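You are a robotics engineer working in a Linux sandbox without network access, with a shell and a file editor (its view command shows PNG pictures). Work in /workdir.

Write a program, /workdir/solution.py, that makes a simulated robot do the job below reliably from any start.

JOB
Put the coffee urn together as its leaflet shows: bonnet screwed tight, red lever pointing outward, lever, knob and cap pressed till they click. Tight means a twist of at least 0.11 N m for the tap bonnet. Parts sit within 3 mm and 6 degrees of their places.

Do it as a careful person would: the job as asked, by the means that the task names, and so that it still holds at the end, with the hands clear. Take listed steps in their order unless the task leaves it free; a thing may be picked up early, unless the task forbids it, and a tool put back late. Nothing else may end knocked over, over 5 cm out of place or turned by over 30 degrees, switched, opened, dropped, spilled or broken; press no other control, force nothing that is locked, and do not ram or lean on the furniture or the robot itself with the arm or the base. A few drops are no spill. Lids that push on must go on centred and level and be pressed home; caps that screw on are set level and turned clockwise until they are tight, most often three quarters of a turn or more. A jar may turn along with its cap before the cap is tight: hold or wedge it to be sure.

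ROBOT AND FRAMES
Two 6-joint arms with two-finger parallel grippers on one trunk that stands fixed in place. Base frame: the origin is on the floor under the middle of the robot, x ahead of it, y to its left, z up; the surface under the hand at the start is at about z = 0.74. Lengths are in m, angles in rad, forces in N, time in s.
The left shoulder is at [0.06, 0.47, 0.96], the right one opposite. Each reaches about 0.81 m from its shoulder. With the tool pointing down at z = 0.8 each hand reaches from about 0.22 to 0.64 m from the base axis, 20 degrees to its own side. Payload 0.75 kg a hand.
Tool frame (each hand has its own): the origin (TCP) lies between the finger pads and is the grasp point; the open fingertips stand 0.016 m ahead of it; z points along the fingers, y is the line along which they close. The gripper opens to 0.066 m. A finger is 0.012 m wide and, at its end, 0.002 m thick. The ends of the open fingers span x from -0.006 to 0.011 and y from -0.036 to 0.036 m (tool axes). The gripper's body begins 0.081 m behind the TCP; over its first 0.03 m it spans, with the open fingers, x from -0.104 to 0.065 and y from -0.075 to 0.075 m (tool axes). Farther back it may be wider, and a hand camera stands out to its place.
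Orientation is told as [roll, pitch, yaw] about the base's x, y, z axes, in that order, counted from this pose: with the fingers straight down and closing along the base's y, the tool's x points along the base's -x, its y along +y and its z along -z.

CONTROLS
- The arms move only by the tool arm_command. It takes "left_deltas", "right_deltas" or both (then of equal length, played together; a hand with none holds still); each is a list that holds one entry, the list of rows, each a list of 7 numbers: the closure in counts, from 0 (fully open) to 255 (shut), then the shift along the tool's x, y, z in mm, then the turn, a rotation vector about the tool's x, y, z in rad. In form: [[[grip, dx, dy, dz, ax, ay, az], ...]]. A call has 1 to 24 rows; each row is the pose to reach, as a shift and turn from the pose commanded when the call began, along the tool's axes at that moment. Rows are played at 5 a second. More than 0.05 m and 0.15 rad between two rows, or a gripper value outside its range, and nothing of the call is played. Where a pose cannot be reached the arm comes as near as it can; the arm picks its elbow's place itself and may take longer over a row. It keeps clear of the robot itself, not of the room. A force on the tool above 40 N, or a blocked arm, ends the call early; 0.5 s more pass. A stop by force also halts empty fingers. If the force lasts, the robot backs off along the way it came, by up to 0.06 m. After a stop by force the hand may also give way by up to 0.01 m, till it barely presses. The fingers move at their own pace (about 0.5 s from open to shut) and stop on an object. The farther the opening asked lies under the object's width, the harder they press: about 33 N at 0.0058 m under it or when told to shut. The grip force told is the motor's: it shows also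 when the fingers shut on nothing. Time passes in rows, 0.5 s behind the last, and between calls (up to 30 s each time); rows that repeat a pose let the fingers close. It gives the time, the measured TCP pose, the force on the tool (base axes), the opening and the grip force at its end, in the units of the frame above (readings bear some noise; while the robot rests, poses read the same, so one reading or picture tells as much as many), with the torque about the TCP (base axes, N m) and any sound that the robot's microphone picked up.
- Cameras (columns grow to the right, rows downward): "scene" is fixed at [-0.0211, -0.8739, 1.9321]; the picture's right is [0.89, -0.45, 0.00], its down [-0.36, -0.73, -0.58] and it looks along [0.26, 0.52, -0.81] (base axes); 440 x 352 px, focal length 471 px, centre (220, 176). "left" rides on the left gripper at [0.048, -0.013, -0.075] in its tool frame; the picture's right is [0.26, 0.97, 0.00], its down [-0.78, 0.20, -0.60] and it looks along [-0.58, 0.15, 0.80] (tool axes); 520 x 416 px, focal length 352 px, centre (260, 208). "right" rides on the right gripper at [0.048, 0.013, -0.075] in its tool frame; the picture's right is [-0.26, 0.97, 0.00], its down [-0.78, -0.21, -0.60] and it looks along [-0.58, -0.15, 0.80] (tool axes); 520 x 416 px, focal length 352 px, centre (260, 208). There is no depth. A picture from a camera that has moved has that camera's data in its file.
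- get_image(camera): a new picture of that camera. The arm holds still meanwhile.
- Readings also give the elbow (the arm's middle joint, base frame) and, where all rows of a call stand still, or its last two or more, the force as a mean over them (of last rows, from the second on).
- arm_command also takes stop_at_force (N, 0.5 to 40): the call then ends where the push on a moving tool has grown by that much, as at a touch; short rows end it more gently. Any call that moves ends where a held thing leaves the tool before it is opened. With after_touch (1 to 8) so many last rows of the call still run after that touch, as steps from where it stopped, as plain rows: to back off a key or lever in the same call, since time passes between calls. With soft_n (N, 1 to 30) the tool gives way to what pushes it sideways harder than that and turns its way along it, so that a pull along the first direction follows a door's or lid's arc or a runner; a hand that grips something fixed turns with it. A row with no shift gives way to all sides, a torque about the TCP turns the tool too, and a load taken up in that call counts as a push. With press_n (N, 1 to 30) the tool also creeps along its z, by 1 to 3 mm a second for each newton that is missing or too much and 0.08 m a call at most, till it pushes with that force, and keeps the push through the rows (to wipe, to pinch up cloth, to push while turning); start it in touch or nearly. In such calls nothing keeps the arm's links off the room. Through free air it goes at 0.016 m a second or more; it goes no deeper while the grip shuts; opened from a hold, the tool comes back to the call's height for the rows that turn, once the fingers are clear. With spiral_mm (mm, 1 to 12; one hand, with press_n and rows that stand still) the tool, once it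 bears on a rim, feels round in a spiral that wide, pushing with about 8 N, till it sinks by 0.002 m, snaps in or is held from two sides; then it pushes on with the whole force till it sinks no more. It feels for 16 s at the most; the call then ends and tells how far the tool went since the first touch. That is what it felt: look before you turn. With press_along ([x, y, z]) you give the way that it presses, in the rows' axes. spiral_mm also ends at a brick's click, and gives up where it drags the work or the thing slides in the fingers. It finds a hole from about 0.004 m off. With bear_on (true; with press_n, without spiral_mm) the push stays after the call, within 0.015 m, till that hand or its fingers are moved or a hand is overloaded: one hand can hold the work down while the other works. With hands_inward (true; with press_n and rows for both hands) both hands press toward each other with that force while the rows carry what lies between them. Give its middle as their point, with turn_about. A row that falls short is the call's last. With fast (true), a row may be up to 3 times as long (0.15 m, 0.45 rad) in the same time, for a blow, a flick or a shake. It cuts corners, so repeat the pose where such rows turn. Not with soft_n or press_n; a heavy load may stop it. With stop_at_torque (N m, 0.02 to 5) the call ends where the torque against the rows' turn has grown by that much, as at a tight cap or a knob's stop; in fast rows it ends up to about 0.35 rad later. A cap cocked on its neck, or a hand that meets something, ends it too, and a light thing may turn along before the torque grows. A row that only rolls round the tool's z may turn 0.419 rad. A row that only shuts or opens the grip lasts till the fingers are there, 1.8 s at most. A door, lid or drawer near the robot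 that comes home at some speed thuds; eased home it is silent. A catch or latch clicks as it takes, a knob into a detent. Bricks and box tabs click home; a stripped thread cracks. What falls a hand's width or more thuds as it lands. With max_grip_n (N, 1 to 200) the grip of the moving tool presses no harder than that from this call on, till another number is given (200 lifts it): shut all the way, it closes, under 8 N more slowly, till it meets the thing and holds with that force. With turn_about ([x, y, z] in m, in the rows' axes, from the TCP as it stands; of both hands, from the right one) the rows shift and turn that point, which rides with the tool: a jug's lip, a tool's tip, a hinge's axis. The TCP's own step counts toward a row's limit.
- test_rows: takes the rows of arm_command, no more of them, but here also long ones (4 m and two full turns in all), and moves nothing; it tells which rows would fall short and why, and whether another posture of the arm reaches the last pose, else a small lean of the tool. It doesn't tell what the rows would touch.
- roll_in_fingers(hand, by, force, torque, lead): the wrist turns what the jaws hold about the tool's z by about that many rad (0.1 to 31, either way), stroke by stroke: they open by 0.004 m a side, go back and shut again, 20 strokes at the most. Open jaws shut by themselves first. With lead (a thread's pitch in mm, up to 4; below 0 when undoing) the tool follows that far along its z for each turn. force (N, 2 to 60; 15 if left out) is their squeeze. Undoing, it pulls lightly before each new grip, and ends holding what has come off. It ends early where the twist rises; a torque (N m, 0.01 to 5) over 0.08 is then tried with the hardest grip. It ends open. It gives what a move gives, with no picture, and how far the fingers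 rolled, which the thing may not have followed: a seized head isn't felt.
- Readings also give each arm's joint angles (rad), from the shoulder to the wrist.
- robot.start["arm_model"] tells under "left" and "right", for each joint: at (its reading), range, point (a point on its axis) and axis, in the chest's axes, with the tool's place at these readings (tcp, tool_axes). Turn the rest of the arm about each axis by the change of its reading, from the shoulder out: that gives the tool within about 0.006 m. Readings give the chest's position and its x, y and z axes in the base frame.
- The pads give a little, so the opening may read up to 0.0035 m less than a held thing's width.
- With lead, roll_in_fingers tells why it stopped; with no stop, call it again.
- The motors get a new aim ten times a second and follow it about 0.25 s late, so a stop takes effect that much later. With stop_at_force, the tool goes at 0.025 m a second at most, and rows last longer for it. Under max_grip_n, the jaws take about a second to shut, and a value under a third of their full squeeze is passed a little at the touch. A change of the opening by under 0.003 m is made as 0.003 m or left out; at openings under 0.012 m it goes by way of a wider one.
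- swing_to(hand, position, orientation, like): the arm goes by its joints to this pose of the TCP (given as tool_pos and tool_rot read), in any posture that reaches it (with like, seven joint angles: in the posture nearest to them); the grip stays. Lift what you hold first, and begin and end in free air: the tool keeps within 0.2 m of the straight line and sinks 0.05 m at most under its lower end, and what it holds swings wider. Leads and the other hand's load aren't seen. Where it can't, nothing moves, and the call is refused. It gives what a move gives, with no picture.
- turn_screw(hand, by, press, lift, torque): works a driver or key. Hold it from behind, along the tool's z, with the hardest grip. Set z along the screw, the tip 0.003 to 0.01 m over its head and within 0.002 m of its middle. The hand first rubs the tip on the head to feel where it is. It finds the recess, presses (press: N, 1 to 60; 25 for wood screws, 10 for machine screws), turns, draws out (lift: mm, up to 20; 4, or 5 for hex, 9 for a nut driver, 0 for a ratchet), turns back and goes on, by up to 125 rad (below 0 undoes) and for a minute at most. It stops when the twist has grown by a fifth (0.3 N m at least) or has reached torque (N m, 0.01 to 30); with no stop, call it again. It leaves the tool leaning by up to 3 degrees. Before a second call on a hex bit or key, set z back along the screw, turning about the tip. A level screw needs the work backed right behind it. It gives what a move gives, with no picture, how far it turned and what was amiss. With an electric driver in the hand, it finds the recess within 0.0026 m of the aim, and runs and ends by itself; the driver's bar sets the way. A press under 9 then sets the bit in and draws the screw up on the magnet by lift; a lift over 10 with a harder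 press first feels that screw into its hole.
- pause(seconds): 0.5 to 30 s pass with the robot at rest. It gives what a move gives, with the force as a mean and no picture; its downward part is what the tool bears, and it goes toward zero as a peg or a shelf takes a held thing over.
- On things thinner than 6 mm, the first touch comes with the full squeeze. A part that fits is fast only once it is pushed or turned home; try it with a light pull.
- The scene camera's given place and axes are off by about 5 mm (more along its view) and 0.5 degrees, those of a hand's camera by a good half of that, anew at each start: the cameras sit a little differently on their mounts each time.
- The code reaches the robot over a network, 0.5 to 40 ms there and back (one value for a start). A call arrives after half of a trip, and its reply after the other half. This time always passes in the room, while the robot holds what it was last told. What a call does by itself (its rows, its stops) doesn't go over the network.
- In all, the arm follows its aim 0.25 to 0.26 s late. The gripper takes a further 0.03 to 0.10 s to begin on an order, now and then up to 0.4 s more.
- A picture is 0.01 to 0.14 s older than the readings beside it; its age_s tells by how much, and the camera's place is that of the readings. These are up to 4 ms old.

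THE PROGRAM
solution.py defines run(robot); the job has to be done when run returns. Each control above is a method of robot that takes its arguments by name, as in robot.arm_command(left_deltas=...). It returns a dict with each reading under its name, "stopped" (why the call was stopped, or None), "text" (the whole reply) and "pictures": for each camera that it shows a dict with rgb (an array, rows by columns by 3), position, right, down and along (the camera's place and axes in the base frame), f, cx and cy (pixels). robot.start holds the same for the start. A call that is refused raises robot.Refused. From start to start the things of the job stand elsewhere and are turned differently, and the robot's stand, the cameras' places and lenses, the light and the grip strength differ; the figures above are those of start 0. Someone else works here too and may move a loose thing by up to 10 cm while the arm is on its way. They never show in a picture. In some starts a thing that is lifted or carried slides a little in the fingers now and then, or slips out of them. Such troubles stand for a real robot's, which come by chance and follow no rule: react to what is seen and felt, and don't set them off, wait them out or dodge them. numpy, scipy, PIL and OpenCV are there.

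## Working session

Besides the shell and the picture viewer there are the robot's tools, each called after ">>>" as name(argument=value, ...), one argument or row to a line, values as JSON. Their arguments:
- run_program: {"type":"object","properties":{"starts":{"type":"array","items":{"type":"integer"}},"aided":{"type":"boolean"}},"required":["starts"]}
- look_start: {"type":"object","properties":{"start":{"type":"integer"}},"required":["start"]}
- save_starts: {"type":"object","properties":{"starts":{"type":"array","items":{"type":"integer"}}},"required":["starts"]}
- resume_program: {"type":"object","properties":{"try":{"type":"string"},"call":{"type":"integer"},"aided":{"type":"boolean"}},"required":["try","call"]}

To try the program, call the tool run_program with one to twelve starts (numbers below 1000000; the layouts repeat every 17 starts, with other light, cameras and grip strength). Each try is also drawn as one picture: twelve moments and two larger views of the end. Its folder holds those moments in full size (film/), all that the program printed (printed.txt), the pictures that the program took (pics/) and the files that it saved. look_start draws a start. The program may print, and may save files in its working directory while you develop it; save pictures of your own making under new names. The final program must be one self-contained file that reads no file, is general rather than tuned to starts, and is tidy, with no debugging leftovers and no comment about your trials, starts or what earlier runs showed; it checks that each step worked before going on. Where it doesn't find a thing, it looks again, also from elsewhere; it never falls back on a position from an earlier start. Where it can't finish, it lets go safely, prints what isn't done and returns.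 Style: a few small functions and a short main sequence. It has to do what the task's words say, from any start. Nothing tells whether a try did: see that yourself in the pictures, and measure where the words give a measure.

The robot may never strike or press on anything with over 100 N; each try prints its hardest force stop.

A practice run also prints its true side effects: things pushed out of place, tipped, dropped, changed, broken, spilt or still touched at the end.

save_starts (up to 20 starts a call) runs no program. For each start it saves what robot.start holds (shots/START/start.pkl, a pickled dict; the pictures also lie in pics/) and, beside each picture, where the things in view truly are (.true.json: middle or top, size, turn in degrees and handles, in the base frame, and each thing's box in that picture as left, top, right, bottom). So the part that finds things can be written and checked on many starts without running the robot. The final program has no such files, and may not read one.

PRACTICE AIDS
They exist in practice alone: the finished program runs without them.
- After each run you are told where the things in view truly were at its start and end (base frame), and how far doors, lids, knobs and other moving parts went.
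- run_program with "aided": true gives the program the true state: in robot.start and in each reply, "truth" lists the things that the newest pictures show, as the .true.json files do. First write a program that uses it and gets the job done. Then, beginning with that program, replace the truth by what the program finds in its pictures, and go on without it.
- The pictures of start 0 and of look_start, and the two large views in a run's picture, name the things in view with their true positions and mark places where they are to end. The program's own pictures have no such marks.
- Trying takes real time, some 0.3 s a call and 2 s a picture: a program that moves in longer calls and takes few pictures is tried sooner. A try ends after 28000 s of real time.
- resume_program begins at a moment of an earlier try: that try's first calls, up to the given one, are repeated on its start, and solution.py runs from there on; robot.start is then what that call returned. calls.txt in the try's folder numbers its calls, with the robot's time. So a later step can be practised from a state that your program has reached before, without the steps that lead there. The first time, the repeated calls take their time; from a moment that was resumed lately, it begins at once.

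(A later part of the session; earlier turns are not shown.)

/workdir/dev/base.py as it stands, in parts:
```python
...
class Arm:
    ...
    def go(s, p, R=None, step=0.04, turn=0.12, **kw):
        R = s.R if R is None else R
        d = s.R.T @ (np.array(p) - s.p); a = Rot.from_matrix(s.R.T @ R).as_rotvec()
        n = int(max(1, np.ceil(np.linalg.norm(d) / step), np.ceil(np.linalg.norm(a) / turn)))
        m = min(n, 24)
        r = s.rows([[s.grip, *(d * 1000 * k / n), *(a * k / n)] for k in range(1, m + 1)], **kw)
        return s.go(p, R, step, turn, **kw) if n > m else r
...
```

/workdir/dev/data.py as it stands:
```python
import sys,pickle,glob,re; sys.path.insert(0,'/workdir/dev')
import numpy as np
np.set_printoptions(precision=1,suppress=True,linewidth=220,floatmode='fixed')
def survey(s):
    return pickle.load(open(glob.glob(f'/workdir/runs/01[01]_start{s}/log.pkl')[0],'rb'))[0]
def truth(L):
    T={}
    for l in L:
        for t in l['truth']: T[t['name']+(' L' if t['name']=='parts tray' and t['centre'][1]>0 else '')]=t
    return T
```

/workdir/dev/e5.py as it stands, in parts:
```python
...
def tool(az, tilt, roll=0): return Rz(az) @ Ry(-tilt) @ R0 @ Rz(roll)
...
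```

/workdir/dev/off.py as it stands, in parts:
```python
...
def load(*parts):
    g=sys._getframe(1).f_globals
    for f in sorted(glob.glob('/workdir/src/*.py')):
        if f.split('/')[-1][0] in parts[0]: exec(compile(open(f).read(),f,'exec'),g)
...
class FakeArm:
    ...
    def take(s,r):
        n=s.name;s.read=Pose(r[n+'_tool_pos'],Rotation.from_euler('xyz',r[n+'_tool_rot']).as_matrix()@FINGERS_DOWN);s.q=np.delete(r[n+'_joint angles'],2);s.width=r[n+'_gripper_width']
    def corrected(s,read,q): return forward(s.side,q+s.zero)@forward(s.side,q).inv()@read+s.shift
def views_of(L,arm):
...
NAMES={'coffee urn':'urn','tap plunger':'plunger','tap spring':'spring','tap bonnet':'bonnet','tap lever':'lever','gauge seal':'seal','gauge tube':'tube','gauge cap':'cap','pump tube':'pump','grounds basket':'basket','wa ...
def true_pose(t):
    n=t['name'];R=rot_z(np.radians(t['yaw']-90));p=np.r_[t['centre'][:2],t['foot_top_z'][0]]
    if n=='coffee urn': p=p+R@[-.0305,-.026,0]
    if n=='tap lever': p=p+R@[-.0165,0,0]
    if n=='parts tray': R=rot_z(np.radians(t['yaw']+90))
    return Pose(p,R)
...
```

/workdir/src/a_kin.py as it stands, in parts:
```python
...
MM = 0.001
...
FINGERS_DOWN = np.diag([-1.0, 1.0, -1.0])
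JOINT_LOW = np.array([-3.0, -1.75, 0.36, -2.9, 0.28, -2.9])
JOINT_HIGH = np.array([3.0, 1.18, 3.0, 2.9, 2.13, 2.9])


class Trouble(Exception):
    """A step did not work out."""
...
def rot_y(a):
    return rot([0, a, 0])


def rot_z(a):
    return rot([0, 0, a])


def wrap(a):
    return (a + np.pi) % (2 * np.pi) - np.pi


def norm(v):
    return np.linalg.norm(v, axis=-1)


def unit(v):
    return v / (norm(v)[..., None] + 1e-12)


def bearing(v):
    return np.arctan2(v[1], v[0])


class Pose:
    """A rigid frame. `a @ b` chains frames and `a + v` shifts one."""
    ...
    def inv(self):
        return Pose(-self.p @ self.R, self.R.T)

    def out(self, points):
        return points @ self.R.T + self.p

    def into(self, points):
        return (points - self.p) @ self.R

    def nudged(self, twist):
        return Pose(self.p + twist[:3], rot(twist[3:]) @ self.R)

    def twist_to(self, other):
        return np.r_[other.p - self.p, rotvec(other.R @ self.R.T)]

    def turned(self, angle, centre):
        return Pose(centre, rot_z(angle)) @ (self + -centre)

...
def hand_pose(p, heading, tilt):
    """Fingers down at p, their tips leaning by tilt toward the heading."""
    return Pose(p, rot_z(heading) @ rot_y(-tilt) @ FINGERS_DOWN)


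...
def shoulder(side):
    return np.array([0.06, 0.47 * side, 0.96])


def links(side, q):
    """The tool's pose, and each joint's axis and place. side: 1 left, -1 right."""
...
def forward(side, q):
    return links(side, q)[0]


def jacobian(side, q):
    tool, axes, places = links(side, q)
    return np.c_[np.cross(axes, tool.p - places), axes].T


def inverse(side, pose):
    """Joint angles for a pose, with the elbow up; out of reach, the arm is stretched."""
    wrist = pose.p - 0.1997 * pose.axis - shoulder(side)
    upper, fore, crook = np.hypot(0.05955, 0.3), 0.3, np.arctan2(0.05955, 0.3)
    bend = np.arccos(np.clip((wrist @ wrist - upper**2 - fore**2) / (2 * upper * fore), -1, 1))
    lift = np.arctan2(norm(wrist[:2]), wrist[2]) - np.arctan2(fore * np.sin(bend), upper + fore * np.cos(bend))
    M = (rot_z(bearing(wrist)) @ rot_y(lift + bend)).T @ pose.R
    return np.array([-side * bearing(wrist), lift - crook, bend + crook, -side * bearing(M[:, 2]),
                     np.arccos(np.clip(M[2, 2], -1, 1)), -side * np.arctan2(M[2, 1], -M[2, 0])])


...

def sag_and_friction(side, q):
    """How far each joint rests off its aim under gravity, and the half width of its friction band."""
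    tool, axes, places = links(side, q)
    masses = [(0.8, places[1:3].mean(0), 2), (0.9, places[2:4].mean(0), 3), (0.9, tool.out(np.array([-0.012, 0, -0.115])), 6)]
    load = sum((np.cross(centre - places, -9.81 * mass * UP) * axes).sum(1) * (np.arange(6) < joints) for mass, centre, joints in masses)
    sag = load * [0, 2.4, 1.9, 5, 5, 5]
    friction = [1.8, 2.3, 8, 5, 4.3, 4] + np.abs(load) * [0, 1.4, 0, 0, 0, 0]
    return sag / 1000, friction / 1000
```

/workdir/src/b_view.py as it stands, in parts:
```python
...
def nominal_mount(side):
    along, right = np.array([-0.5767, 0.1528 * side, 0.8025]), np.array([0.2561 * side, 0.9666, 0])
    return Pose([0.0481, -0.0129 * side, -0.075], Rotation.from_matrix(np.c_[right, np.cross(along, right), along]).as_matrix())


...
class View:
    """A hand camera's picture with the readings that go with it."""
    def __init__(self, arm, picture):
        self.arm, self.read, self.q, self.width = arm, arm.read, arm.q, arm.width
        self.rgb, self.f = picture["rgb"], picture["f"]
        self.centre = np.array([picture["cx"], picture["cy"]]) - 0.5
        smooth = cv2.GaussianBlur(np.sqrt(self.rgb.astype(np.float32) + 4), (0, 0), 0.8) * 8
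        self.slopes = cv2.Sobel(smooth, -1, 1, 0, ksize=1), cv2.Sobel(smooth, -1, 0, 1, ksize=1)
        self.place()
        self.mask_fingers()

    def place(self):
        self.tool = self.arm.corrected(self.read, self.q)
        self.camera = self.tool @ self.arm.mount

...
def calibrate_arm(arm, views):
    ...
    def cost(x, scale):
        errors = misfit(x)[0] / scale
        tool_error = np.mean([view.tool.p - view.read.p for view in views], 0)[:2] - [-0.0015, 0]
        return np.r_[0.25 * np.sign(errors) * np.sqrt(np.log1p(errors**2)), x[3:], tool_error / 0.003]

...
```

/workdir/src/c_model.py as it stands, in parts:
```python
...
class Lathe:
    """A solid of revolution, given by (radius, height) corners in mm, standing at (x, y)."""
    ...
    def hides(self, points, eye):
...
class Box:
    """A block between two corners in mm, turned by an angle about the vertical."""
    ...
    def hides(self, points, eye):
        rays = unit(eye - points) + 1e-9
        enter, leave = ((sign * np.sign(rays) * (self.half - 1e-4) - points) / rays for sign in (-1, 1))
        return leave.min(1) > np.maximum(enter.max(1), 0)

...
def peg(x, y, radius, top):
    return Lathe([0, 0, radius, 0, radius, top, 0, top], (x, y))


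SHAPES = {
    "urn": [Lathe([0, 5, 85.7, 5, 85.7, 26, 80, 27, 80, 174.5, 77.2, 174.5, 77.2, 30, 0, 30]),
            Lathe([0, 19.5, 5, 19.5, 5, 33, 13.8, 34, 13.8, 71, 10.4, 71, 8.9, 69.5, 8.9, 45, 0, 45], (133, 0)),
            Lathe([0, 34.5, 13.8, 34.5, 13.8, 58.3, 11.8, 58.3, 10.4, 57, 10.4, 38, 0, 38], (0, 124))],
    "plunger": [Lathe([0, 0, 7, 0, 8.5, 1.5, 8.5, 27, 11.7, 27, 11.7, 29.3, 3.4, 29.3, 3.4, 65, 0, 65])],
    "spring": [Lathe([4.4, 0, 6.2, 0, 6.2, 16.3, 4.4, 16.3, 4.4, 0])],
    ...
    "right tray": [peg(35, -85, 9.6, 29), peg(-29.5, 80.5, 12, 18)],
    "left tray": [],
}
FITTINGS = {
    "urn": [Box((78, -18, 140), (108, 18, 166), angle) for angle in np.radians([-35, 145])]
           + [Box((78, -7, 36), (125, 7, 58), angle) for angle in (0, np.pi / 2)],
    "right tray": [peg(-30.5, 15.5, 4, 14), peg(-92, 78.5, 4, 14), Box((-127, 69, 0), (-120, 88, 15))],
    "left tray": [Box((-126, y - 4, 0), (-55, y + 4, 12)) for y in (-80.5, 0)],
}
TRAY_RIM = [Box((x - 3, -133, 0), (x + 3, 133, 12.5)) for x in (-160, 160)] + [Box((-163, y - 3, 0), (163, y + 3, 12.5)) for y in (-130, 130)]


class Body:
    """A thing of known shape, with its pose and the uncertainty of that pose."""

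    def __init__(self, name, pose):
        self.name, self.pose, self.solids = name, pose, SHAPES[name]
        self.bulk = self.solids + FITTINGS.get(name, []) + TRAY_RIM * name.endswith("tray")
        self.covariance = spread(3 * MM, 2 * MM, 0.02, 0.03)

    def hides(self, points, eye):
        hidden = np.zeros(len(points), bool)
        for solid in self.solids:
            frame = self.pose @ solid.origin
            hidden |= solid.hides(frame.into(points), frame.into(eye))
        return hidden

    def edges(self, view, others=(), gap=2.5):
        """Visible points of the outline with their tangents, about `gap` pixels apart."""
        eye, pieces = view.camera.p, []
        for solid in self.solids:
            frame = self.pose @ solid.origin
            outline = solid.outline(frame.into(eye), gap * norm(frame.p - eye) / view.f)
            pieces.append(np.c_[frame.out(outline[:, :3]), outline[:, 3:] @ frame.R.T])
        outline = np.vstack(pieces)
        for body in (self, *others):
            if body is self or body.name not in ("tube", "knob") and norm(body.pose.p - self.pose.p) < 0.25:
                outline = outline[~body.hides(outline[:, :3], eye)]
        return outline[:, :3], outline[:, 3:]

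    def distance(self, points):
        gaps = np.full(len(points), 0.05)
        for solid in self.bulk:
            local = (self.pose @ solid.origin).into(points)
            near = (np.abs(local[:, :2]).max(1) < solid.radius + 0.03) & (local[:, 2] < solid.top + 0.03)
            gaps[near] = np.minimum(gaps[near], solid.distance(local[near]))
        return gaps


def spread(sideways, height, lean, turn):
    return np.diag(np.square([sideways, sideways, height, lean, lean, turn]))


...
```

```bash
cd /workdir && df -h /workdir | tail -1 && ls runs/011_start33/pics | head -5 && head -5 runs/011_start33/calls.txt && python3 - <<'E'
import re
p='src/a_kin.py';s=open(p).read()
s=s.replace('''JOINT_LOW = np.array([-3.0, -1.75, 0.36, -2.9, 0.28, -2.9])
JOINT_HIGH = np.array([3.0, 1.18, 3.0, 2.9, 2.13, 2.9])
''','''JOINT_LOW = np.array([-3.0, -1.75, 0.36, -2.9, -1.75, -2.95])
JOINT_HIGH = np.array([3.0, 1.18, 3.0, 2.9, 2.13, 2.95])
JOINT_STIFFNESS = np.array([150, 400, 130, 20, 25, 12])
''')
a=s.index('def inverse(');b=s.index('def sag_and_friction')
s=s[:a]+'''def inverse(side, pose, like=np.zeros(6)):
    """Joint angles for a pose, with the elbow up and the forearm rolled much like `like`. Out of reach, the arm is stretched."""
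    wrist = pose.p - 0.1997 * pose.axis - shoulder(side)
    upper, fore, crook = np.hypot(0.05955, 0.3), 0.3, np.arctan2(0.05955, 0.3)
    bend = np.arccos(np.clip((wrist @ wrist - upper**2 - fore**2) / (2 * upper * fore), -1, 1))
    lift = np.arctan2(norm(wrist[:2]), wrist[2]) - np.arctan2(fore * np.sin(bend), upper + fore * np.cos(bend))
    M = (rot_z(bearing(wrist)) @ rot_y(lift + bend)).T @ pose.R
    roll, pitch, spin = -side * bearing(M[:, 2]), np.arccos(np.clip(M[2, 2], -1, 1)), -side * np.arctan2(M[2, 1], -M[2, 0])
    if abs(wrap(roll - like[3])) > np.pi / 2:
        roll, pitch, spin = wrap(roll + np.pi), -pitch, wrap(spin + np.pi)
    return np.array([-side * bearing(wrist), lift - crook, bend + crook, roll, pitch, spin])


def joint_room(q):
    """How far (rad) the joints stay from the ends of their range and from a straight wrist."""
    return min((q - JOINT_LOW).min(), (JOINT_HIGH - q).min(), abs(q[4]) - 0.25)


'''+s[b:]
open(p,'w').write(s)

p='src/b_view.py';s=open(p).read()
s=s.replace("self.arm, self.read, self.q, self.width = arm, arm.read, arm.q, arm.width","self.arm, self.q, self.width = arm, arm.q, arm.width")
s=s.replace("self.tool = self.arm.corrected(self.read, self.q)","self.tool = self.arm.pose_at(self.q)")
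s=s.replace("[view.tool.p - view.read.p for view in views]","[view.tool.p - forward(arm.side, view.q).p for view in views]")
open(p,'w').write(s)

p='src/c_model.py';s=open(p).read()
s=s.replace('''    "urn": [Lathe([0, 5, 85.7, 5, 85.7, 26, 80, 27, 80, 174.5, 77.2, 174.5, 77.2, 30, 0, 30]),
            Lathe([0, 19.5, 5, 19.5, 5, 33, 13.8, 34, 13.8, 71, 10.4, 71, 8.9, 69.5, 8.9, 45, 0, 45], (133, 0)),
            Lathe([0, 34.5, 13.8, 34.5, 13.8, 58.3, 11.8, 58.3, 10.4, 57, 10.4, 38, 0, 38], (0, 124))],
''','''    "urn": [Lathe([0, 5, 85.7, 5, 85.7, 26, 80, 27, 80, 174.5, 77.2, 174.5, 77.2, 30, 0, 30])],
    "tap": [Lathe([0, 19.5, 5, 19.5, 5, 33, 13.8, 34, 13.8, 71, 10.4, 71, 8.9, 69.5, 8.9, 45, 0, 45], TAP)],
    "gauge": [Lathe([0, 34.5, 13.8, 34.5, 13.8, 58.3, 11.8, 58.3, 10.4, 57, 10.4, 38, 0, 38], GAUGE)],
''')
s=s.replace('SHAPES = {','TAP, GAUGE, POT = (133, 0), (0, 124), (0, 0)\nSHAPES = {')
a=s.index('class Body:');b=s.index('def spread(')
s=s[:a]+'''class Body:
    """A thing of known shape, with its pose and the uncertainty of that pose. It may carry further pieces."""

    def __init__(self, name, pose, pieces=None):
        self.name, self.pose = name, pose
        self.pieces = pieces or {piece: Pose() for piece in (name, "tap", "gauge")[:3 if name == "urn" else 1]}
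        self.covariance = spread(3 * MM, 2 * MM, 0.02, 0.03)

    def solids(self, *catalogues):
        for name, place in self.pieces.items():
            for catalogue in catalogues:
                for solid in catalogue.get(name, ()):
                    yield name, solid, self.pose @ place @ solid.origin

    def only(self, names):
        return Body(self.name, self.pose, {name: place for name, place in self.pieces.items() if name in names})

    def edges(self, view, others=(), gap=2.5):
        """Visible points of the outline with their tangents, about `gap` pixels apart."""
        eye, outlines = view.camera.p, []
        screens = [entry for body in (self, *others) if norm(body.pose.p - self.pose.p) < 0.3 for entry in body.solids(SHAPES)]
        for name, solid, frame in self.solids(SHAPES):
            outline = solid.outline(frame.into(eye), gap * norm(frame.p - eye) / view.f)
            outline = np.c_[frame.out(outline[:, :3]), outline[:, 3:] @ frame.R.T]
            for other, screen, place in screens:
                if other == name or other not in GLASS:
                    outline = outline[~screen.hides(place.into(outline[:, :3]), place.into(eye))]
            outlines.append(outline)
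        return np.hsplit(np.vstack(outlines), 2)


'''+s[b:]
s=s.replace('''    "right tray": [peg(-30.5, 15.5, 4, 14), peg(-92, 78.5, 4, 14), Box((-127, 69, 0), (-120, 88, 15))],
    "left tray": [Box((-126, y - 4, 0), (-55, y + 4, 12)) for y in (-80.5, 0)],
}
TRAY_RIM = [Box((x - 3, -133, 0), (x + 3, 133, 12.5)) for x in (-160, 160)] + [Box((-163, y - 3, 0), (163, y + 3, 12.5)) for y in (-130, 130)]
''','''    "right tray": TRAY_RIM + [peg(-30.5, 15.5, 4, 14), peg(-92, 78.5, 4, 14), Box((-127, 69, 0), (-120, 88, 15))],
    "left tray": TRAY_RIM + [Box((-126, y - 4, 0), (-55, y + 4, 12)) for y in (-80.5, 0)],
}
GLASS = ("tube", "knob")
''')
s=s.replace('FITTINGS = {','''TRAY_RIM = [Box((-163, -133, 0), (163, 133, 4))] + [Box((x - 3, -133, 0), (x + 3, 133, 12.5)) for x in (-160, 160)] \\
    + [Box((-163, y - 3, 0), (163, y + 3, 12.5)) for y in (-130, 130)]
FITTINGS = {''')
s=s.replace('    "left tray": [],\n','')
open(p,'w').write(s)

p='dev/off.py';s=open(p).read()
s=s.replace("s.q=np.delete(r[n+'_joint angles'],2);","s.q=inverse(s.side,s.read,np.delete(r[n+'_joint angles'],2));")
s=s.replace("def corrected(s,read,q): return forward(s.side,q+s.zero)@forward(s.side,q).inv()@read+s.shift","def pose_at(s,q): return forward(s.side,q+s.zero)+s.shift")
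open(p,'w').write(s)
E
cat > src/d_arm.py <<'E'


# --------------------------------------------------------------------- arm

class Arm:
    """One arm with its gripper and camera. Poses are those of the real tool, in the base frame."""

    def __init__(self, robot, name):
        self.robot, self.name, self.side = robot, name, 1 if name == "left" else -1
        self.zero, self.shift, self.mount = np.zeros(6), np.zeros(3), nominal_mount(self.side)
        self.table_colour = None
        self.grip, self.trim = 0, np.zeros(6)
        self.held = self.in_hand = None
        self.take(robot.start)
        self.aim = self.q

    def take(self, reply):
        turn = Rotation.from_euler("xyz", reply[f"{self.name}_tool_rot"]).as_matrix()
        read = Pose(reply[f"{self.name}_tool_pos"], turn @ FINGERS_DOWN)
        self.q = inverse(self.side, read, np.delete(reply[f"{self.name}_joint angles"], 2))
        self.width, self.reply = reply[f"{self.name}_gripper_width"], reply
        if self.held:
            self.held.pose = self.pose @ self.in_hand

    @property
    def pose(self):
        return self.pose_at(self.q)

    def pose_at(self, q):
        return forward(self.side, q + self.zero) + self.shift

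    def joints(self, pose, like=np.zeros(6)):
        return inverse(self.side, pose + -self.shift, like) - self.zero

    def look(self):
        return View(self, self.robot.get_image(camera=self.name)["pictures"][self.name])

    def order(self, q, travel=0.0, wrench=np.zeros(6)):
        """The aim that brings the soft joints to q after this travel, while the tool exerts the wrench."""
        sag, friction = sag_and_friction(self.side, q)
        bending = jacobian(self.side, q).T @ wrench / JOINT_STIFFNESS
        return q - sag + friction * np.clip(travel / 0.001, -1, 1) + bending + self.trim

    def play(self, aims, **options):
        """Sends the joint aims as rows, with more rows put in where they lie far apart."""
        poses = [forward(self.side, self.aim)]
        for aim in aims:
            poses += line(poses[-1], forward(self.side, aim), 0.04, 0.13)
        for first in range(0, len(poses) - 1, 24):
            rows = [Pose().twist_to(poses[first].inv() @ pose) / [MM, MM, MM, 1, 1, 1] for pose in poses[first + 1:first + 25]]
            self.take(self.robot.arm_command(**{f"{self.name}_deltas": [[[self.grip, *row.tolist()] for row in rows]]}, **options))
            if self.reply["stopped"]:
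                self.aim = self.order(self.q)
                return
        self.aim = aims[-1]

    def glide(self, *goals, step=0.02, wrench=np.zeros(6), **options):
        """Moves the tool in straight lines and leaves the joints at ease."""
        poses, q, aims = [self.pose], self.q, []
        for goal in goals:
            poses += line(poses[-1], goal, step, 0.1)
        for pose in poses[1:]:
            before, q = q, self.joints(pose, q)
            aims.append(self.order(q, q - before, wrench))
        self.play(aims + aims[-1:] * 2 + [self.order(q, 0.0, wrench)], **options)
        return self.q - q

    def settle(self, goal, tolerance=0.0006):
        """Moves through free air until the readings agree with the goal."""
        for _ in range(5):
            self.trim = np.clip(self.trim - 0.4 * self.glide(goal), -0.006, 0.006)
            error = self.pose.twist_to(goal)
            if norm(error[:3]) < tolerance and norm(error[3:]) < 0.008:
                break

    def swing(self, q):
        """Goes to q with all joints moving evenly."""
        aim = self.order(q, q - self.q)
        pose = forward(self.side, aim)
        angles = Rotation.from_matrix(pose.R @ FINGERS_DOWN).as_euler("xyz")
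        try:
            self.take(self.robot.swing_to(hand=self.name, position=pose.p.tolist(), orientation=angles.tolist(),
                                          like=np.insert(aim, 2, 0).tolist()))
            self.aim = aim
        except self.robot.Refused:
            self.play(np.linspace(self.aim, aim, 2 + int(np.abs(aim - self.aim).max() / 0.08))[1:])
        if np.abs(self.q - q).max() > 0.1:
            raise Trouble(f"the {self.name} arm did not get where it should")

    def open(self, width=0.066):
        self.grip = int(np.clip(255 * (1 - width / 0.066), 0, 255))
        self.play([self.order(self.q)])

    def close(self, force):
        self.grip = 255
        self.play([self.order(self.q)] * 2, max_grip_n=force)


def line(start, end, step, turn):
    """Evenly spaced poses after start, up to end."""
    twist = start.twist_to(end)
    count = 1 + int(max(norm(twist[:3]) / step, norm(twist[3:]) / turn))
    return [start.nudged(twist * k / count) for k in range(1, count + 1)]
E
cd dev && python3 - <<'E'
from off import *
# does the pose-derived q explain the lag test better than the joint readings did?
rows=[]
for s in range(17,34):
    L,lag=pickle.load(open(glob.glob(f'/workdir/runs/01[01]_start{s}/log.pkl')[0],'rb'))
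    for i,l in enumerate(L):
        a=FakeArm(l['arm']);a.take(l['r']);rows.append((s,i,*(1000*(a.q-l['qc'])),*(1000*(np.delete(l['r'][l['arm']+'_joint angles'],2)-l['qc']))))
rows=np.array(rows)
for i in range(14):
    m=rows[:,1]==i;print(i,rows[m,2:8].mean(0),rows[m,2:8].std(0),rows[m,8:].std(0))
E
```

```text
/dev/vda        252G  2.1G   80G   3% /
000_left.json
000_left.png
000_right.json
000_right.png
000_scene.json
1 1.8 s swing_to
2 2.9 s swing_to
3 2.9 s get_image
4 4.5 s swing_to
5 4.6 s get_image
0 [ 0.8 13.8  1.5 -5.8 -6.0  3.3] [ 1.9 11.9  6.3  1.4  1.6  2.9] [ 1.9 12.0  6.2  1.0  1.5  3.1]
1 [-0.1  5.5 15.9 -6.0  4.7 -5.3] [1.1 2.6 3.8 2.5 3.3 2.3] [1.1 2.4 3.7 2.5 3.1 2.1]
2 [-2.9 25.8 -1.9  7.3  3.7  2.0] [1.2 2.1 2.3 2.0 2.9 2.1] [1.3 1.7 2.1 2.4 2.9 2.1]
3 [ 1.2  4.1 15.3 -4.7 -5.8  5.7] [1.1 1.6 1.8 1.8 2.0 2.7] [1.3 2.0 1.7 1.9 2.1 2.7]
4 [-0.6  6.1 15.4  6.1 -3.9  3.7] [1.2 2.5 4.1 1.4 3.1 2.5] [1.3 2.7 4.5 1.8 3.4 2.4]
5 [ 3.1 12.2 -0.7  4.3  3.4  5.4] [2.2 1.7 1.2 2.2 1.3 3.8] [2.8 1.9 1.6 2.1 1.3 3.8]
6 [-2.0  1.3 16.7 -5.0  4.8 -3.9] [1.7 1.0 1.7 2.7 2.2 4.3] [1.7 1.0 1.7 2.5 2.1 3.9]
7 [-0.8  2.3 16.2 -4.8 -5.5 -2.8] [1.4 1.0 1.7 1.9 1.7 2.3] [1.6 1.2 1.7 1.8 1.8 2.2]
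8 [ 0.0  5.3 15.9 -6.6  4.8 -4.5] [0.8 2.1 3.0 1.8 2.7 1.9] [1.2 2.3 3.3 1.8 2.7 1.7]
9 [-2.6 26.1 -2.1  7.3  3.9  2.9] [1.3 2.2 2.6 1.5 2.8 2.4] [1.5 1.7 2.4 1.6 2.8 2.5]
10 [ 1.2  3.5 15.9 -5.2 -6.3  5.5] [0.9 1.6 1.9 1.6 2.0 2.1] [1.2 1.8 2.0 1.6 2.6 2.2]
11 [-0.5  5.0 16.6  5.8 -4.6  3.2] [0.9 2.6 4.4 1.5 2.5 2.3] [1.0 2.6 4.6 1.7 2.3 2.4]
12 [ 2.4 13.3 -2.1  5.2  5.0  4.4] [2.4 1.9 1.1 1.9 1.5 2.7] [2.7 1.6 1.3 1.7 1.5 2.5]
13 [-1.6  1.8 16.2 -5.4  5.0 -3.7] [1.7 0.8 1.2 2.1 1.9 3.3] [1.9 0.9 1.5 2.1 1.7 3.1]
```

```bash
cd /workdir && cat > src/e_plan.py <<'E'


# ---------------------------------------------------------------- planning

@dataclass
class Fit:
    """How a part is held and where it goes. Lengths in mm, heights above the table, forces in N."""
    site: tuple      # place of its axis on the urn
    guides: tuple    # the pieces whose outline shows that place
    arrive: float    # height of its underside as it comes in
    entry: float     # ... as it begins to engage
    seat: float      # ... when it is home
    hold: float      # height on the part at which it is pinched
    width: float     # its width there
    squeeze: float
    drop: float = 0  # how far it may slide home by itself
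    press: float = 0

    def at(self, height):
        return Pose(np.r_[self.site, height] * MM)


FITS = {
    "plunger": Fit(TAP, ("tap",), 105, 71, 44, 54, 6.8, 25),
    "spring": Fit(TAP, ("plunger", "tap"), 140, 109, 73.3, 10, 12.4, 8, drop=10),
    "bonnet": Fit(TAP, ("plunger", "tap"), 135, 109, 59, 23, 36.6, 20),
    "lever": Fit(TAP, ("plunger", "bonnet"), 140, 109, 94, 12, 18, 40, press=28),
    "seal": Fit(GAUGE, ("gauge",), 90, 58.3, 38, 29, 20, 20, press=28),
    "tube": Fit(GAUGE, ("seal", "gauge"), 98, 64.5, 42, 85, 12, 25, press=28),
    "cap": Fit(GAUGE, ("tube", "seal"), 192, 164, 150, 11, 20, 30, press=28),
    "pump": Fit(POT, ("urn",), 195, 40, 30, 138, 12, 30),
    "basket": Fit(POT, ("pump",), 200, 176, 98.5, 39, 19.6, 40, drop=30),
    "spreader": Fit(POT, ("pump", "basket"), 200, 176, 146, 13, 23.4, 30, drop=10),
    "lid": Fit(POT, ("urn",), 200, 175, 165.5, 32, 40, 40),
    "knob": Fit(POT, ("lid",), 228, 204, 193, 21, 36, 30, press=28),
}
TILTS = np.radians(np.arange(-60, 61, 10))
HEADINGS = np.radians(np.arange(0, 360, 15))
PINCH = np.array([0.0025, 0, 0.008])
SCREW_STROKE = 0.45


def box_surface(low, high):
    points = np.array(list(itertools.product(*(np.linspace(a, b, 2 + (b - a) // 15) for a, b in zip(low, high)))))
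    return points[((points == low) | (points == high)).any(1)] * MM


HOUSING = np.vstack([box_surface((-25, -77, -100), (25, 77, -77)), box_surface((40, -30, -95), (68, 30, -72)),
                     box_surface((-108, -30, -140), (-25, 30, -88))])
FINGER = np.vstack([np.linspace(tip, root, 9) for tip, root in [
    ((-2, 0, 16), (-25, 3, -55)), ((7.5, 0, 16), (28, 3, -55)), ((-2, 2, 16), (-25, 25, -55)),
    ((7.5, 2, 16), (28, 25, -55)), ((2.5, 2, 16), (2, 25, -55))]] + [box_surface((-30, 3, -72), (36, 28, -55)) / MM]) * MM


class Obstacles:
    """The table, the robot's platform, the leaflet's side of the table and some bodies."""

    def __init__(self, bodies):
        self.solids = [(solid, frame) for body in bodies for _, solid, frame in body.solids(SHAPES, FITTINGS)]
        self.centres = np.array([frame.p for _, frame in self.solids])
        self.reach = np.array([solid.radius + solid.top * np.sin(frame.lean) for solid, frame in self.solids]) + 0.06
        self.tops = np.array([frame.p[2] + solid.top + solid.radius * np.sin(frame.lean) for solid, frame in self.solids]) + 0.06

    def distance(self, points):
        x, y, z = points.T
        gaps = np.min([z - TABLE, np.maximum(x - 0.172, z - 0.818), np.hypot(x - 0.06, np.abs(y) - 0.47) - 0.08,
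                       np.max([0.66 + 0.6 * (z - TABLE) - x, np.abs(y) - 0.38, z - 1.01], 0)], 0)
        near = (np.hypot(x - self.centres[:, :1], y - self.centres[:, 1:2]) < self.reach[:, None]) & (z < self.tops[:, None])
        for k in np.flatnonzero(near.any(1)):
            solid, frame = self.solids[k]
            gaps[near[k]] = np.minimum(gaps[near[k]], solid.distance(frame.into(points[near[k]])))
        return gaps

    def gaps(self, arm, q, width, load=np.zeros((0, 3))):
        """Distances of points on the hand, its load and the forearm, with how far each lies behind the fingertips."""
        tool, elbow = arm.pose_at(q), links(arm.side, q)[2][2]
        finger = FINGER + [0, width / 2, 0]
        hand = np.r_[finger, finger * [1, -1, 1], HOUSING, load]
        wrist = tool.p - 0.2 * tool.axis
        limbs = np.r_[np.linspace(tool.p - 0.12 * tool.axis, wrist, 4), np.linspace(wrist, elbow, 9)]
        gaps = self.distance(np.r_[tool.out(hand), limbs])
        gaps[len(hand):] -= 0.04
        return gaps, np.r_[0.016 - hand[:, 2], [0.1] * len(limbs)]

    def room(self, arm, q, width):
        """The hand's clearance as a multiple of what it needs."""
        gaps, behind = self.gaps(arm, q, width)
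        return (gaps / np.clip(0.0012 + 0.06 * behind, 0, 0.006)).min()


def grasp_on(fit, heading, tilt):
    """The tool's pose in the frame of the part that it holds."""
    return hand_pose(UP * fit.hold * MM, heading, tilt) @ Pose(-PINCH)


def stand_off(hand, share=1.0):
    return hand + share * (0.02 * UP - 0.045 * hand.axis)


def strain(arm, poses, width, obstacles):
    """A cost for working at these poses: endless where the arm cannot reach them or would touch something."""
    first, angles = arm.joints(poses[0]), []
    for pose in poses:
        angles.append(arm.joints(pose, first))
        if joint_room(angles[-1]) < 0 or angles[-1][4] * first[4] < 0 or np.abs(angles[-1] - first).max() > 1.1:
            return np.inf
    room = np.inf
    for q in angles:
        room = min(room, obstacles.room(arm, q, width))
        if room < 1:
            return np.inf
    return 1.5 * np.exp(-min(map(joint_room, angles)) / 0.12) + 1.5 / room**2 + 0.25 * first[3]**2 + 0.04 * first[5]**2


def strain_table(arm, fit, pose, obstacles, passes):
    """The strain of each tilt and heading for a part at this pose; passes(hand) lists where else the hand has to go."""
    table = np.full((len(TILTS), len(HEADINGS)), np.inf)
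    for i, j in np.ndindex(table.shape):
        hand = pose @ grasp_on(fit, HEADINGS[j], TILTS[i])
        if hand.axis[2] < -0.4:
            table[i, j] = strain(arm, [hand, *passes(hand)], opening(fit), obstacles) + 0.8 * (TILTS[i] - 0.2)**2
    return table


def opening(fit):
    return (fit.width + 16) * MM


@dataclass
class Route:
    """One arm's way of taking a part and of holding it over its goal, where it is turned by `turn`."""
    cost: float
    arm: Arm
    grasp: Pose
    turn: float
    spot: Pose = None


def best_route(fit, takes, puts, keyed=False):
    routes = []
    for arm in takes:
        total = takes[arm][:, :, None] + puts[arm][:, None, :] + np.where(np.eye(len(HEADINGS)), 0, np.inf if keyed else 0)
        i, j, k = np.unravel_index(total.argmin(), total.shape)
        routes.append(Route(total.min(), arm, grasp_on(fit, HEADINGS[j], TILTS[i]), HEADINGS[k] - HEADINGS[j]))
    return min(routes, key=lambda route: route.cost)


def free_spots(obstacles, near):
    """A few places on the bare table that have room around them."""
    grid = np.array([(x, y, TABLE) for x in np.arange(0.26, 0.47, 0.02) for y in np.arange(-0.2, 0.25, 0.02)])
    ring = np.array([rot_z(angle)[:, 0] * radius for angle in HEADINGS for radius in (0.015, 0.03, 0.045)]) + 0.006 * UP
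    free = [spot for spot in grid if obstacles.distance(spot + ring).min() > 0.002]
    spots = []
    for spot in sorted(free, key=lambda spot: norm(spot - near)):
        if all(norm(spot - other.p) > 0.07 for other in spots):
            spots.append(Pose(spot))
    return spots[:4]


def plan(arms, part, urn, bodies):
    """The best route to the urn, or to a spot on the table from which a better one leads there."""
    fit, keyed = FITS[part.name], part.name == "lever"
    if not keyed:
        part.pose.R = rot_z(bearing(part.pose.axis)) @ rot_y(part.pose.lean)
    rest = [body for body in bodies if body is not part]

    def lifting(hand):
        return [stand_off(hand, 0.5), stand_off(hand), hand + 0.04 * UP]

    def fitting(hand):
        axis = (urn.pose @ fit.at(0)).p
        strokes = [hand.turned(angle, axis) for angle in (-SCREW_STROKE, SCREW_STROKE) if part.name == "bonnet"]
        return [stand_off(hand), hand + UP * (fit.arrive - fit.seat - fit.drop) * MM, *strokes]

    def tables(pose, obstacles, passes):
        return {arm: strain_table(arm, fit, pose, Obstacles(obstacles), passes) for arm in arms}

    takes, puts = tables(part.pose, bodies, lifting), tables(urn.pose @ fit.at(fit.seat + fit.drop), rest, fitting)
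    routes = [best_route(fit, takes, puts, keyed)]
    if routes[0].cost > 3 and part.name != "tube":
        for spot in free_spots(Obstacles(rest), urn.pose.p - [0.22, 0, 0]):
            spot.R = urn.pose.R
            there = tables(spot, [*rest, Body(part.name, spot)], lifting)
            first, second = best_route(fit, takes, there), best_route(fit, there, puts, keyed)
            routes.append(Route(first.cost + second.cost + 1, first.arm, first.grasp, first.turn, spot))
    return min(routes, key=lambda route: route.cost)


def way_to(arm, goal, obstacles):
    """Joint waypoints from where the arm is to the goal that keep the hand and its load well clear."""
    end, load = arm.joints(goal), np.zeros((0, 3))
    if arm.held:
        load = np.vstack([frame.out(solid.outline(UP + 1, 0.015)[:, :3]) for _, solid, frame in arm.held.solids(SHAPES)])
        load = arm.pose.into(load)

    def raised(q, rise):
        pose = arm.pose_at(q) + rise * UP
        while joint_room(arm.joints(pose, q)) < 0 < rise and norm(pose.p[:2] - shoulder(arm.side)[:2]) > 0.45:
            pose += 0.01 * unit(shoulder(arm.side) - pose.p) * [1, 1, 0]
        return np.clip(arm.joints(pose, q), JOINT_LOW, JOINT_HIGH)

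    def gap(q):
        return obstacles.gaps(arm, q, arm.width, load)[0].min()

    ends, ways = (gap(arm.q), gap(end)), []
    for rises in sorted(itertools.product((0, 0.06, 0.13, 0.2), repeat=2), key=sum):
        way = [arm.q, *(raised(q, rise) for q, rise in zip((arm.q, end), rises) if rise), end]
        path = np.vstack([np.linspace(a, b, 2 + int(np.abs((b - a) * [2, 2, 1.5, 1, 1, 0.5]).max() / 0.06)) for a, b in zip(way, way[1:])])
        places = np.array([arm.pose_at(q).p for q in path])
        wanted = np.min([ends[0] + 0.25 * norm(places - places[0]), ends[1] + 0.25 * norm(places - places[-1])], 0)
        ways.append(((np.minimum(wanted, 0.03) - [gap(q) for q in path]).max(), way[1:]))
        if ways[-1][0] < 0.002:
            break
    shortfall, way = min(ways, key=lambda entry: entry[0])
    if shortfall > 0.02:
        raise Trouble(f"the {arm.name} arm has no clear way")
    return way
E
cat > dev/t7.py <<'E'
from off import *
load('de')
class A(Arm):
    def __init__(s,name): s.name=name;s.side=1 if name=='left' else -1;s.zero=np.zeros(6);s.shift=np.zeros(3);s.held=None
def scene(s):
    T=truth(survey(s));B={}
    for k,t in T.items():
        if k in NAMES:
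            p=true_pose(t)
            if t['tilt']==90: p=Pose(np.array(t['centre'])-.013*rot_z(np.radians(t['yaw']))[:,0],rot_z(np.radians(t['yaw']))@rot_y(np.pi/2))
            B[NAMES[k]]=Body(NAMES[k],p)
    return B
if __name__=='__main__':
  arms=[A('right'),A('left')]
  for s in map(int,sys.argv[1:]):
    B=scene(s);urn=B['urn'];t0=time.time();out=[]
    for n,f in FITS.items():
        if n in B:
            for k in range(2):
                r=plan(arms,B[n],urn,list(B.values()));h=B[n].pose@r.grasp
                tilt=np.degrees(np.arctan2(-r.grasp.R[2,0],-r.grasp.R[2,2]))
                g=(r.spot or urn.pose@f.at(f.seat))@Pose(R=rot_z(r.turn))
                out.append(f"{n[:4]} {r.arm.name[0]}{tilt:.0f} c{r.cost:.1f}"+('*' if r.spot else ''))
                if r.spot is None: break
                B[n].pose=g
            del B[n]
        urn.pieces[n]=f.at(f.seat)
    print(s%17,' | '.join(out),f'{time.time()-t0:.0f}s',flush=True)
E
cd dev; (python3 t7.py 17 18 19 20 21 22 23 24 25 > /tmp/a.txt &  python3 t7.py 26 27 28 29 30 31 32 33 > /tmp/b.txt; wait); cat /tmp/a.txt /tmp/b.txt
```

```text
0 plun r10 c0.4 | spri r-0 c1.3 | bonn r30 c1.4 | leve r-60 cinf | seal r-40 c2.0 | tube r10 c0.5 | cap r30 c1.9 | pump r40 c1.2 | bask r30 c0.7 | spre r-60 cinf | lid r-60 cinf | knob l50 c1.8 16s
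1 plun r-30 c1.3 | spri r-60 cinf | bonn r20 c0.9 | leve r20 c0.9 | seal r30 c1.1 | tube r10 c0.5 | cap r10 c0.8 | pump r40 c1.2 | bask r30 c0.9 | spre r-60 cinf | lid r-60 cinf | knob l50 c2.5 15s
2 plun r-60 cinf | spri r-0 c1.2 | bonn r20 c0.7 | leve r-20 c3.2* | leve l10 c1.2 | seal r30 c1.1 | tube r20 c0.6 | cap r-0 c0.6 | pump r-50 c3.4 | bask r20 c0.4 | spre l-0 c5.7* | spre r-10 c2.5 | lid r-60 cinf | knob l30 c0.8 29s
3 plun r20 c0.6 | spri r-60 cinf | bonn r20 c1.3 | leve r-60 cinf | seal r30 c1.0 | tube r10 c0.6 | cap r10 c0.8 | pump r30 c0.7 | bask r20 c0.5 | spre r-60 cinf | lid r-60 cinf | knob l50 c2.0 18s
4 plun r20 c0.5 | spri r-10 c3.9 | bonn r40 c2.7 | leve r20 c2.1 | seal r30 c1.2 | tube r20 c0.6 | cap r20 c1.1 | pump r50 c2.3 | bask r40 c1.6 | spre r-60 cinf | lid r-60 cinf | knob l30 c1.3 16s
5 plun r20 c0.6 | spri r-10 c5.6* | spri l-0 c1.6 | bonn r30 c1.1 | leve r10 c2.7* | leve l10 c1.4 | seal r30 c0.8 | tube r20 c0.6 | cap r20 c1.1 | pump r-50 c4.3 | bask r10 c2.6* | bask l40 c1.3 | spre r-60 cinf | lid r-60 cinf | knob l-40 c1.9 26s
6 plun r30 c1.1 | spri r-60 cinf | bonn r-30 c1.6 | leve r-20 c3.3* | leve r-0 c0.7 | seal r20 c0.8 | tube r20 c0.8 | cap r-20 c1.6 | pump r30 c0.7 | bask r20 c0.5 | spre r-60 cinf | lid r-60 cinf | knob l50 c2.6 19s
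7 plun r-50 c2.5 | spri r10 c1.9 | bonn r20 c0.7 | leve r-20 c1.6 | seal r40 c1.6 | tube r20 c0.6 | cap r-30 c2.1 | pump r50 c2.3 | bask r40 c1.3 | spre r-60 cinf | lid r-60 cinf | knob l40 c1.8 12s
8 plun r30 c0.8 | spri r-60 cinf | bonn r40 c2.4 | leve r-0 c2.1* | leve l10 c0.5 | seal r-60 cinf | tube r10 c0.5 | cap r10 c0.7 | pump r50 c2.3 | bask r40 c1.4 | spre r-60 cinf | lid r-60 cinf | knob l30 c0.8 23s
9 plun r20 c0.6 | spri r-0 c3.8* | spri l-0 c1.4 | bonn r30 c2.3 | leve r-60 cinf | seal r30 c1.3 | tube r10 c0.3 | cap r10 c0.7 | pump r50 c2.2 | bask r40 c1.3 | spre r-60 cinf | lid r-60 cinf | knob l40 c1.0 20s
10 plun r20 c0.7 | spri r-60 cinf | bonn r-30 c1.6 | leve r-60 cinf | seal r30 c1.0 | tube r20 c0.6 | cap r10 c0.7 | pump r50 c2.6 | bask r30 c1.3 | spre r-60 cinf | lid r-60 cinf | knob l30 c0.8 20s
11 plun r30 c0.6 | spri r-0 c3.5* | spri l-0 c1.3 | bonn r40 c2.2 | leve r-60 cinf | seal r30 c0.9 | tube r10 c0.3 | cap r10 c0.7 | pump r50 c2.3 | bask r40 c1.3 | spre r-60 cinf | lid r-60 cinf | knob l30 c0.7 21s
12 plun r40 c1.2 | spri r-10 c5.5* | spri l-0 c1.2 | bonn r30 c2.8* | bonn l20 c0.6 | leve r20 c2.8* | leve l10 c0.5 | seal r30 c2.2 | tube r40 c1.1 | cap r10 c4.7* | cap r40 c1.8 | pump r20 c2.3* | pump l40 c1.1 | bask r10 c2.1* | bask l20 c0.7 | spre r-60 cinf | lid r-60 cinf | knob l-30 c1.4 34s
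13 plun r30 c0.8 | spri r-0 c5.5* | spri l10 c1.9 | bonn r40 c1.6 | leve r-60 cinf | seal r30 c1.1 | tube r30 c0.9 | cap r30 c1.6 | pump r20 c2.8* | pump l40 c1.5 | bask r10 c2.5* | bask l30 c1.2 | spre r-60 cinf | lid r-60 cinf | knob l40 c1.1 25s
14 plun r20 c0.5 | spri r10 c1.9 | bonn r30 c1.2 | leve r-60 cinf | seal r30 c1.0 | tube r10 c0.4 | cap r-40 c2.5 | pump r40 c1.0 | bask r30 c0.7 | spre r-60 cinf | lid r-60 cinf | knob l50 c1.9 15s
15 plun r30 c0.7 | spri r-60 cinf | bonn r40 c2.5 | leve r30 c1.7 | seal r-60 cinf | tube r20 c0.5 | cap r20 c1.0 | pump r30 c5.3* | pump l-50 c3.5 | bask r10 c2.9* | bask l40 c1.6 | spre r-60 cinf | lid r-60 cinf | knob l50 c1.5 28s
16 plun r-40 c1.7 | spri r-60 cinf | bonn r20 c0.7 | leve r10 c2.2* | leve r10 c2.0* | seal r30 c1.0 | tube r10 c0.5 | cap r-10 c1.0 | pump r40 c1.0 | bask r30 c0.7 | spre r-60 cinf | lid r-60 cinf | knob l50 c1.7 21s
```

```bash
cd /workdir && python3 - <<'E'
p='src/e_plan.py';s=open(p).read()
a=s.index('FITS = {');b=s.index('TILTS =')
s=s[:a]+'''FITS = {
    "plunger": Fit(TAP, ("tap",), 105, 71, 44, 44, 6.8, 25),
    "spring": Fit(TAP, ("plunger", "tap"), 140, 109, 73.3, 6.5, 12.4, 8, drop=10),
    "bonnet": Fit(TAP, ("plunger", "tap"), 135, 109, 59, 18, 36.6, 20),
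    "lever": Fit(TAP, ("plunger", "bonnet"), 140, 109, 94, 7, 18, 40, press=28),
    "seal": Fit(GAUGE, ("gauge",), 90, 58.3, 38, 17, 20, 20, drop=8, press=28),
    "tube": Fit(GAUGE, ("seal", "gauge"), 98, 64.5, 42, 78, 12, 25, press=28),
    "cap": Fit(GAUGE, ("tube", "seal"), 192, 164, 150, 6.5, 20, 30, press=28),
    "pump": Fit(POT, ("urn",), 192, 40, 30, 129, 12, 30),
    "basket": Fit(POT, ("pump",), 200, 176, 98.5, 30, 19.6, 40, drop=30),
    "spreader": Fit(POT, ("pump", "basket"), 200, 176, 146, 9, 23.4, 30, drop=10),
    "lid": Fit(POT, ("urn",), 200, 175, 165.5, 29, 40, 40),
    "knob": Fit(POT, ("lid",), 228, 204, 193, 16.5, 36, 30, press=28),
}
'''+s[b:]
s=s.replace("PINCH = np.array([0.0025, 0, 0.008])","FINGERTIP = np.array([0.0025, 0, 0.016])").replace("Pose(-PINCH)","Pose(-FINGERTIP)")
s=s.replace("# height on the part at which it is pinched","# height of the fingertips on the part")
open(p,'w').write(s)
E
cd dev; (python3 t7.py 17 18 19 20 21 22 23 24 25 > /tmp/a.txt &  python3 t7.py 26 27 28 29 30 31 32 33 > /tmp/b.txt; wait); cat /tmp/a.txt /tmp/b.txt
```

```text
0 plun r10 c0.4 | spri r20 c0.8 | bonn r30 c1.3 | leve r-60 cinf | seal r-40 c1.9 | tube r10 c0.5 | cap r30 c1.4 | pump r40 c1.2 | bask r20 c0.6 | spre l40 c1.4 | lid l40 c1.4 | knob l40 c1.5 12s
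1 plun r-30 c1.3 | spri r30 c1.2 | bonn r20 c0.9 | leve r20 c0.8 | seal r30 c1.1 | tube r10 c0.5 | cap r20 c0.5 | pump r40 c1.1 | bask r30 c0.9 | spre l10 c2.2* | spre r30 c0.7 | lid l50 c2.0 | knob l50 c2.0 13s
2 plun r-60 cinf | spri r10 c0.3 | bonn r20 c0.7 | leve r-20 c3.0* | leve l10 c0.9 | seal r30 c1.1 | tube r20 c0.7 | cap r-0 c0.6 | pump r-50 c4.0* | pump l30 c0.5 | bask r20 c0.5 | spre l20 c0.5 | lid l20 c0.5 | knob l30 c0.7 23s
3 plun r10 c0.6 | spri r-30 c1.4 | bonn r20 c1.3 | leve r-60 cinf | seal r30 c0.9 | tube r10 c0.6 | cap r20 c0.5 | pump r30 c0.6 | bask r20 c0.5 | spre r40 c1.8 | lid l50 c2.1 | knob l50 c1.7 12s
4 plun r20 c0.6 | spri r20 c0.7 | bonn r40 c2.5 | leve r20 c1.7 | seal r30 c1.1 | tube r20 c0.6 | cap r20 c0.5 | pump r30 c2.9* | pump l40 c1.1 | bask r40 c2.0 | spre l30 c1.0 | lid l30 c0.7 | knob l30 c1.2 13s
5 plun r20 c0.6 | spri r30 c0.8 | bonn r30 c1.1 | leve r10 c2.2* | leve l-0 c1.3 | seal r30 c0.8 | tube r20 c0.6 | cap r20 c0.5 | pump r-60 cinf | bask r40 c2.2 | spre l30 c1.3 | lid l40 c1.2 | knob l-40 c1.8 15s
6 plun r30 c1.1 | spri r40 c1.6 | bonn r-30 c1.4 | leve r-20 c2.7* | leve r-0 c0.6 | seal r20 c0.7 | tube r20 c0.7 | cap r10 c1.1 | pump r30 c0.6 | bask r20 c0.5 | spre r40 c1.8 | lid l50 c2.0 | knob l50 c2.3 12s
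7 plun r-50 c2.4 | spri r20 c0.6 | bonn r20 c0.6 | leve r30 c1.3 | seal r30 c1.5 | tube r10 c0.6 | cap r-30 c1.5 | pump r40 c2.0 | bask r40 c1.8 | spre l40 c1.3 | lid l40 c1.3 | knob l40 c1.4 9s
8 plun r30 c0.9 | spri r50 c2.5 | bonn r40 c2.1 | leve r-0 c2.0* | leve l10 c0.4 | seal r-60 c4.3 | tube r10 c0.5 | cap r10 c0.4 | pump r10 c2.2* | pump l40 c1.0 | bask r40 c1.9 | spre l30 c0.7 | lid l30 c0.7 | knob l30 c0.8 22s
9 plun r20 c0.6 | spri r20 c0.8 | bonn r30 c2.1 | leve r-60 cinf | seal r30 c1.6 | tube r10 c0.3 | cap r10 c0.3 | pump r40 c1.8 | bask r40 c1.9 | spre l30 c1.1 | lid l40 c1.2 | knob l40 c1.0 13s
10 plun r20 c0.6 | spri r40 c2.2 | bonn r-30 c1.5 | leve r-60 cinf | seal r30 c0.9 | tube r20 c0.7 | cap r10 c0.3 | pump r-40 c2.4 | bask r30 c1.1 | spre l30 c0.8 | lid l30 c0.7 | knob l30 c0.8 12s
11 plun r30 c0.6 | spri r20 c0.8 | bonn r40 c2.1 | leve r-60 cinf | seal r20 c0.8 | tube r10 c0.3 | cap r10 c0.3 | pump r10 c2.2* | pump l40 c1.0 | bask r40 c1.9 | spre l30 c0.8 | lid l30 c0.7 | knob l30 c0.7 16s
12 plun r40 c1.1 | spri r40 c1.5 | bonn r40 c2.8 | leve r20 c2.4* | leve l10 c0.4 | seal r30 c2.0 | tube r40 c1.0 | cap r50 c2.2 | pump r20 c2.1* | pump l30 c0.7 | bask r10 c2.1* | bask l20 c0.6 | spre l30 c0.9 | lid l20 c0.6 | knob l-30 c1.3 19s
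13 plun r30 c0.8 | spri r10 c2.9* | spri l20 c0.5 | bonn r40 c1.5 | leve r40 c4.2* | leve r20 c2.2* | seal r30 c1.0 | tube r30 c0.8 | cap r30 c0.8 | pump r20 c2.4* | pump l40 c1.1 | bask r10 c2.3* | bask l30 c1.0 | spre l30 c0.9 | lid l30 c0.9 | knob l40 c1.1 24s
14 plun r20 c0.6 | spri r10 c0.7 | bonn r30 c1.2 | leve r-60 cinf | seal r30 c0.9 | tube r10 c0.4 | cap r-30 c1.2 | pump r40 c1.1 | bask r30 c0.8 | spre l40 c1.5 | lid l40 c1.7 | knob l50 c1.8 11s
15 plun r30 c0.8 | spri r30 c1.0 | bonn r40 c2.3 | leve r30 c1.6 | seal r60 c2.7 | tube r20 c0.5 | cap r20 c0.4 | pump r-60 cinf | bask r40 c2.4 | spre l40 c1.3 | lid l40 c1.4 | knob l40 c1.2 12s
16 plun r-30 c1.4 | spri r20 c0.7 | bonn r20 c0.7 | leve r-10 c2.1* | leve r-0 c1.7 | seal r20 c0.9 | tube r10 c0.5 | cap r20 c0.6 | pump r40 c1.1 | bask r30 c0.8 | spre l20 c2.5* | spre r30 c0.8 | lid l50 c2.0 | knob l50 c1.6 17s
```

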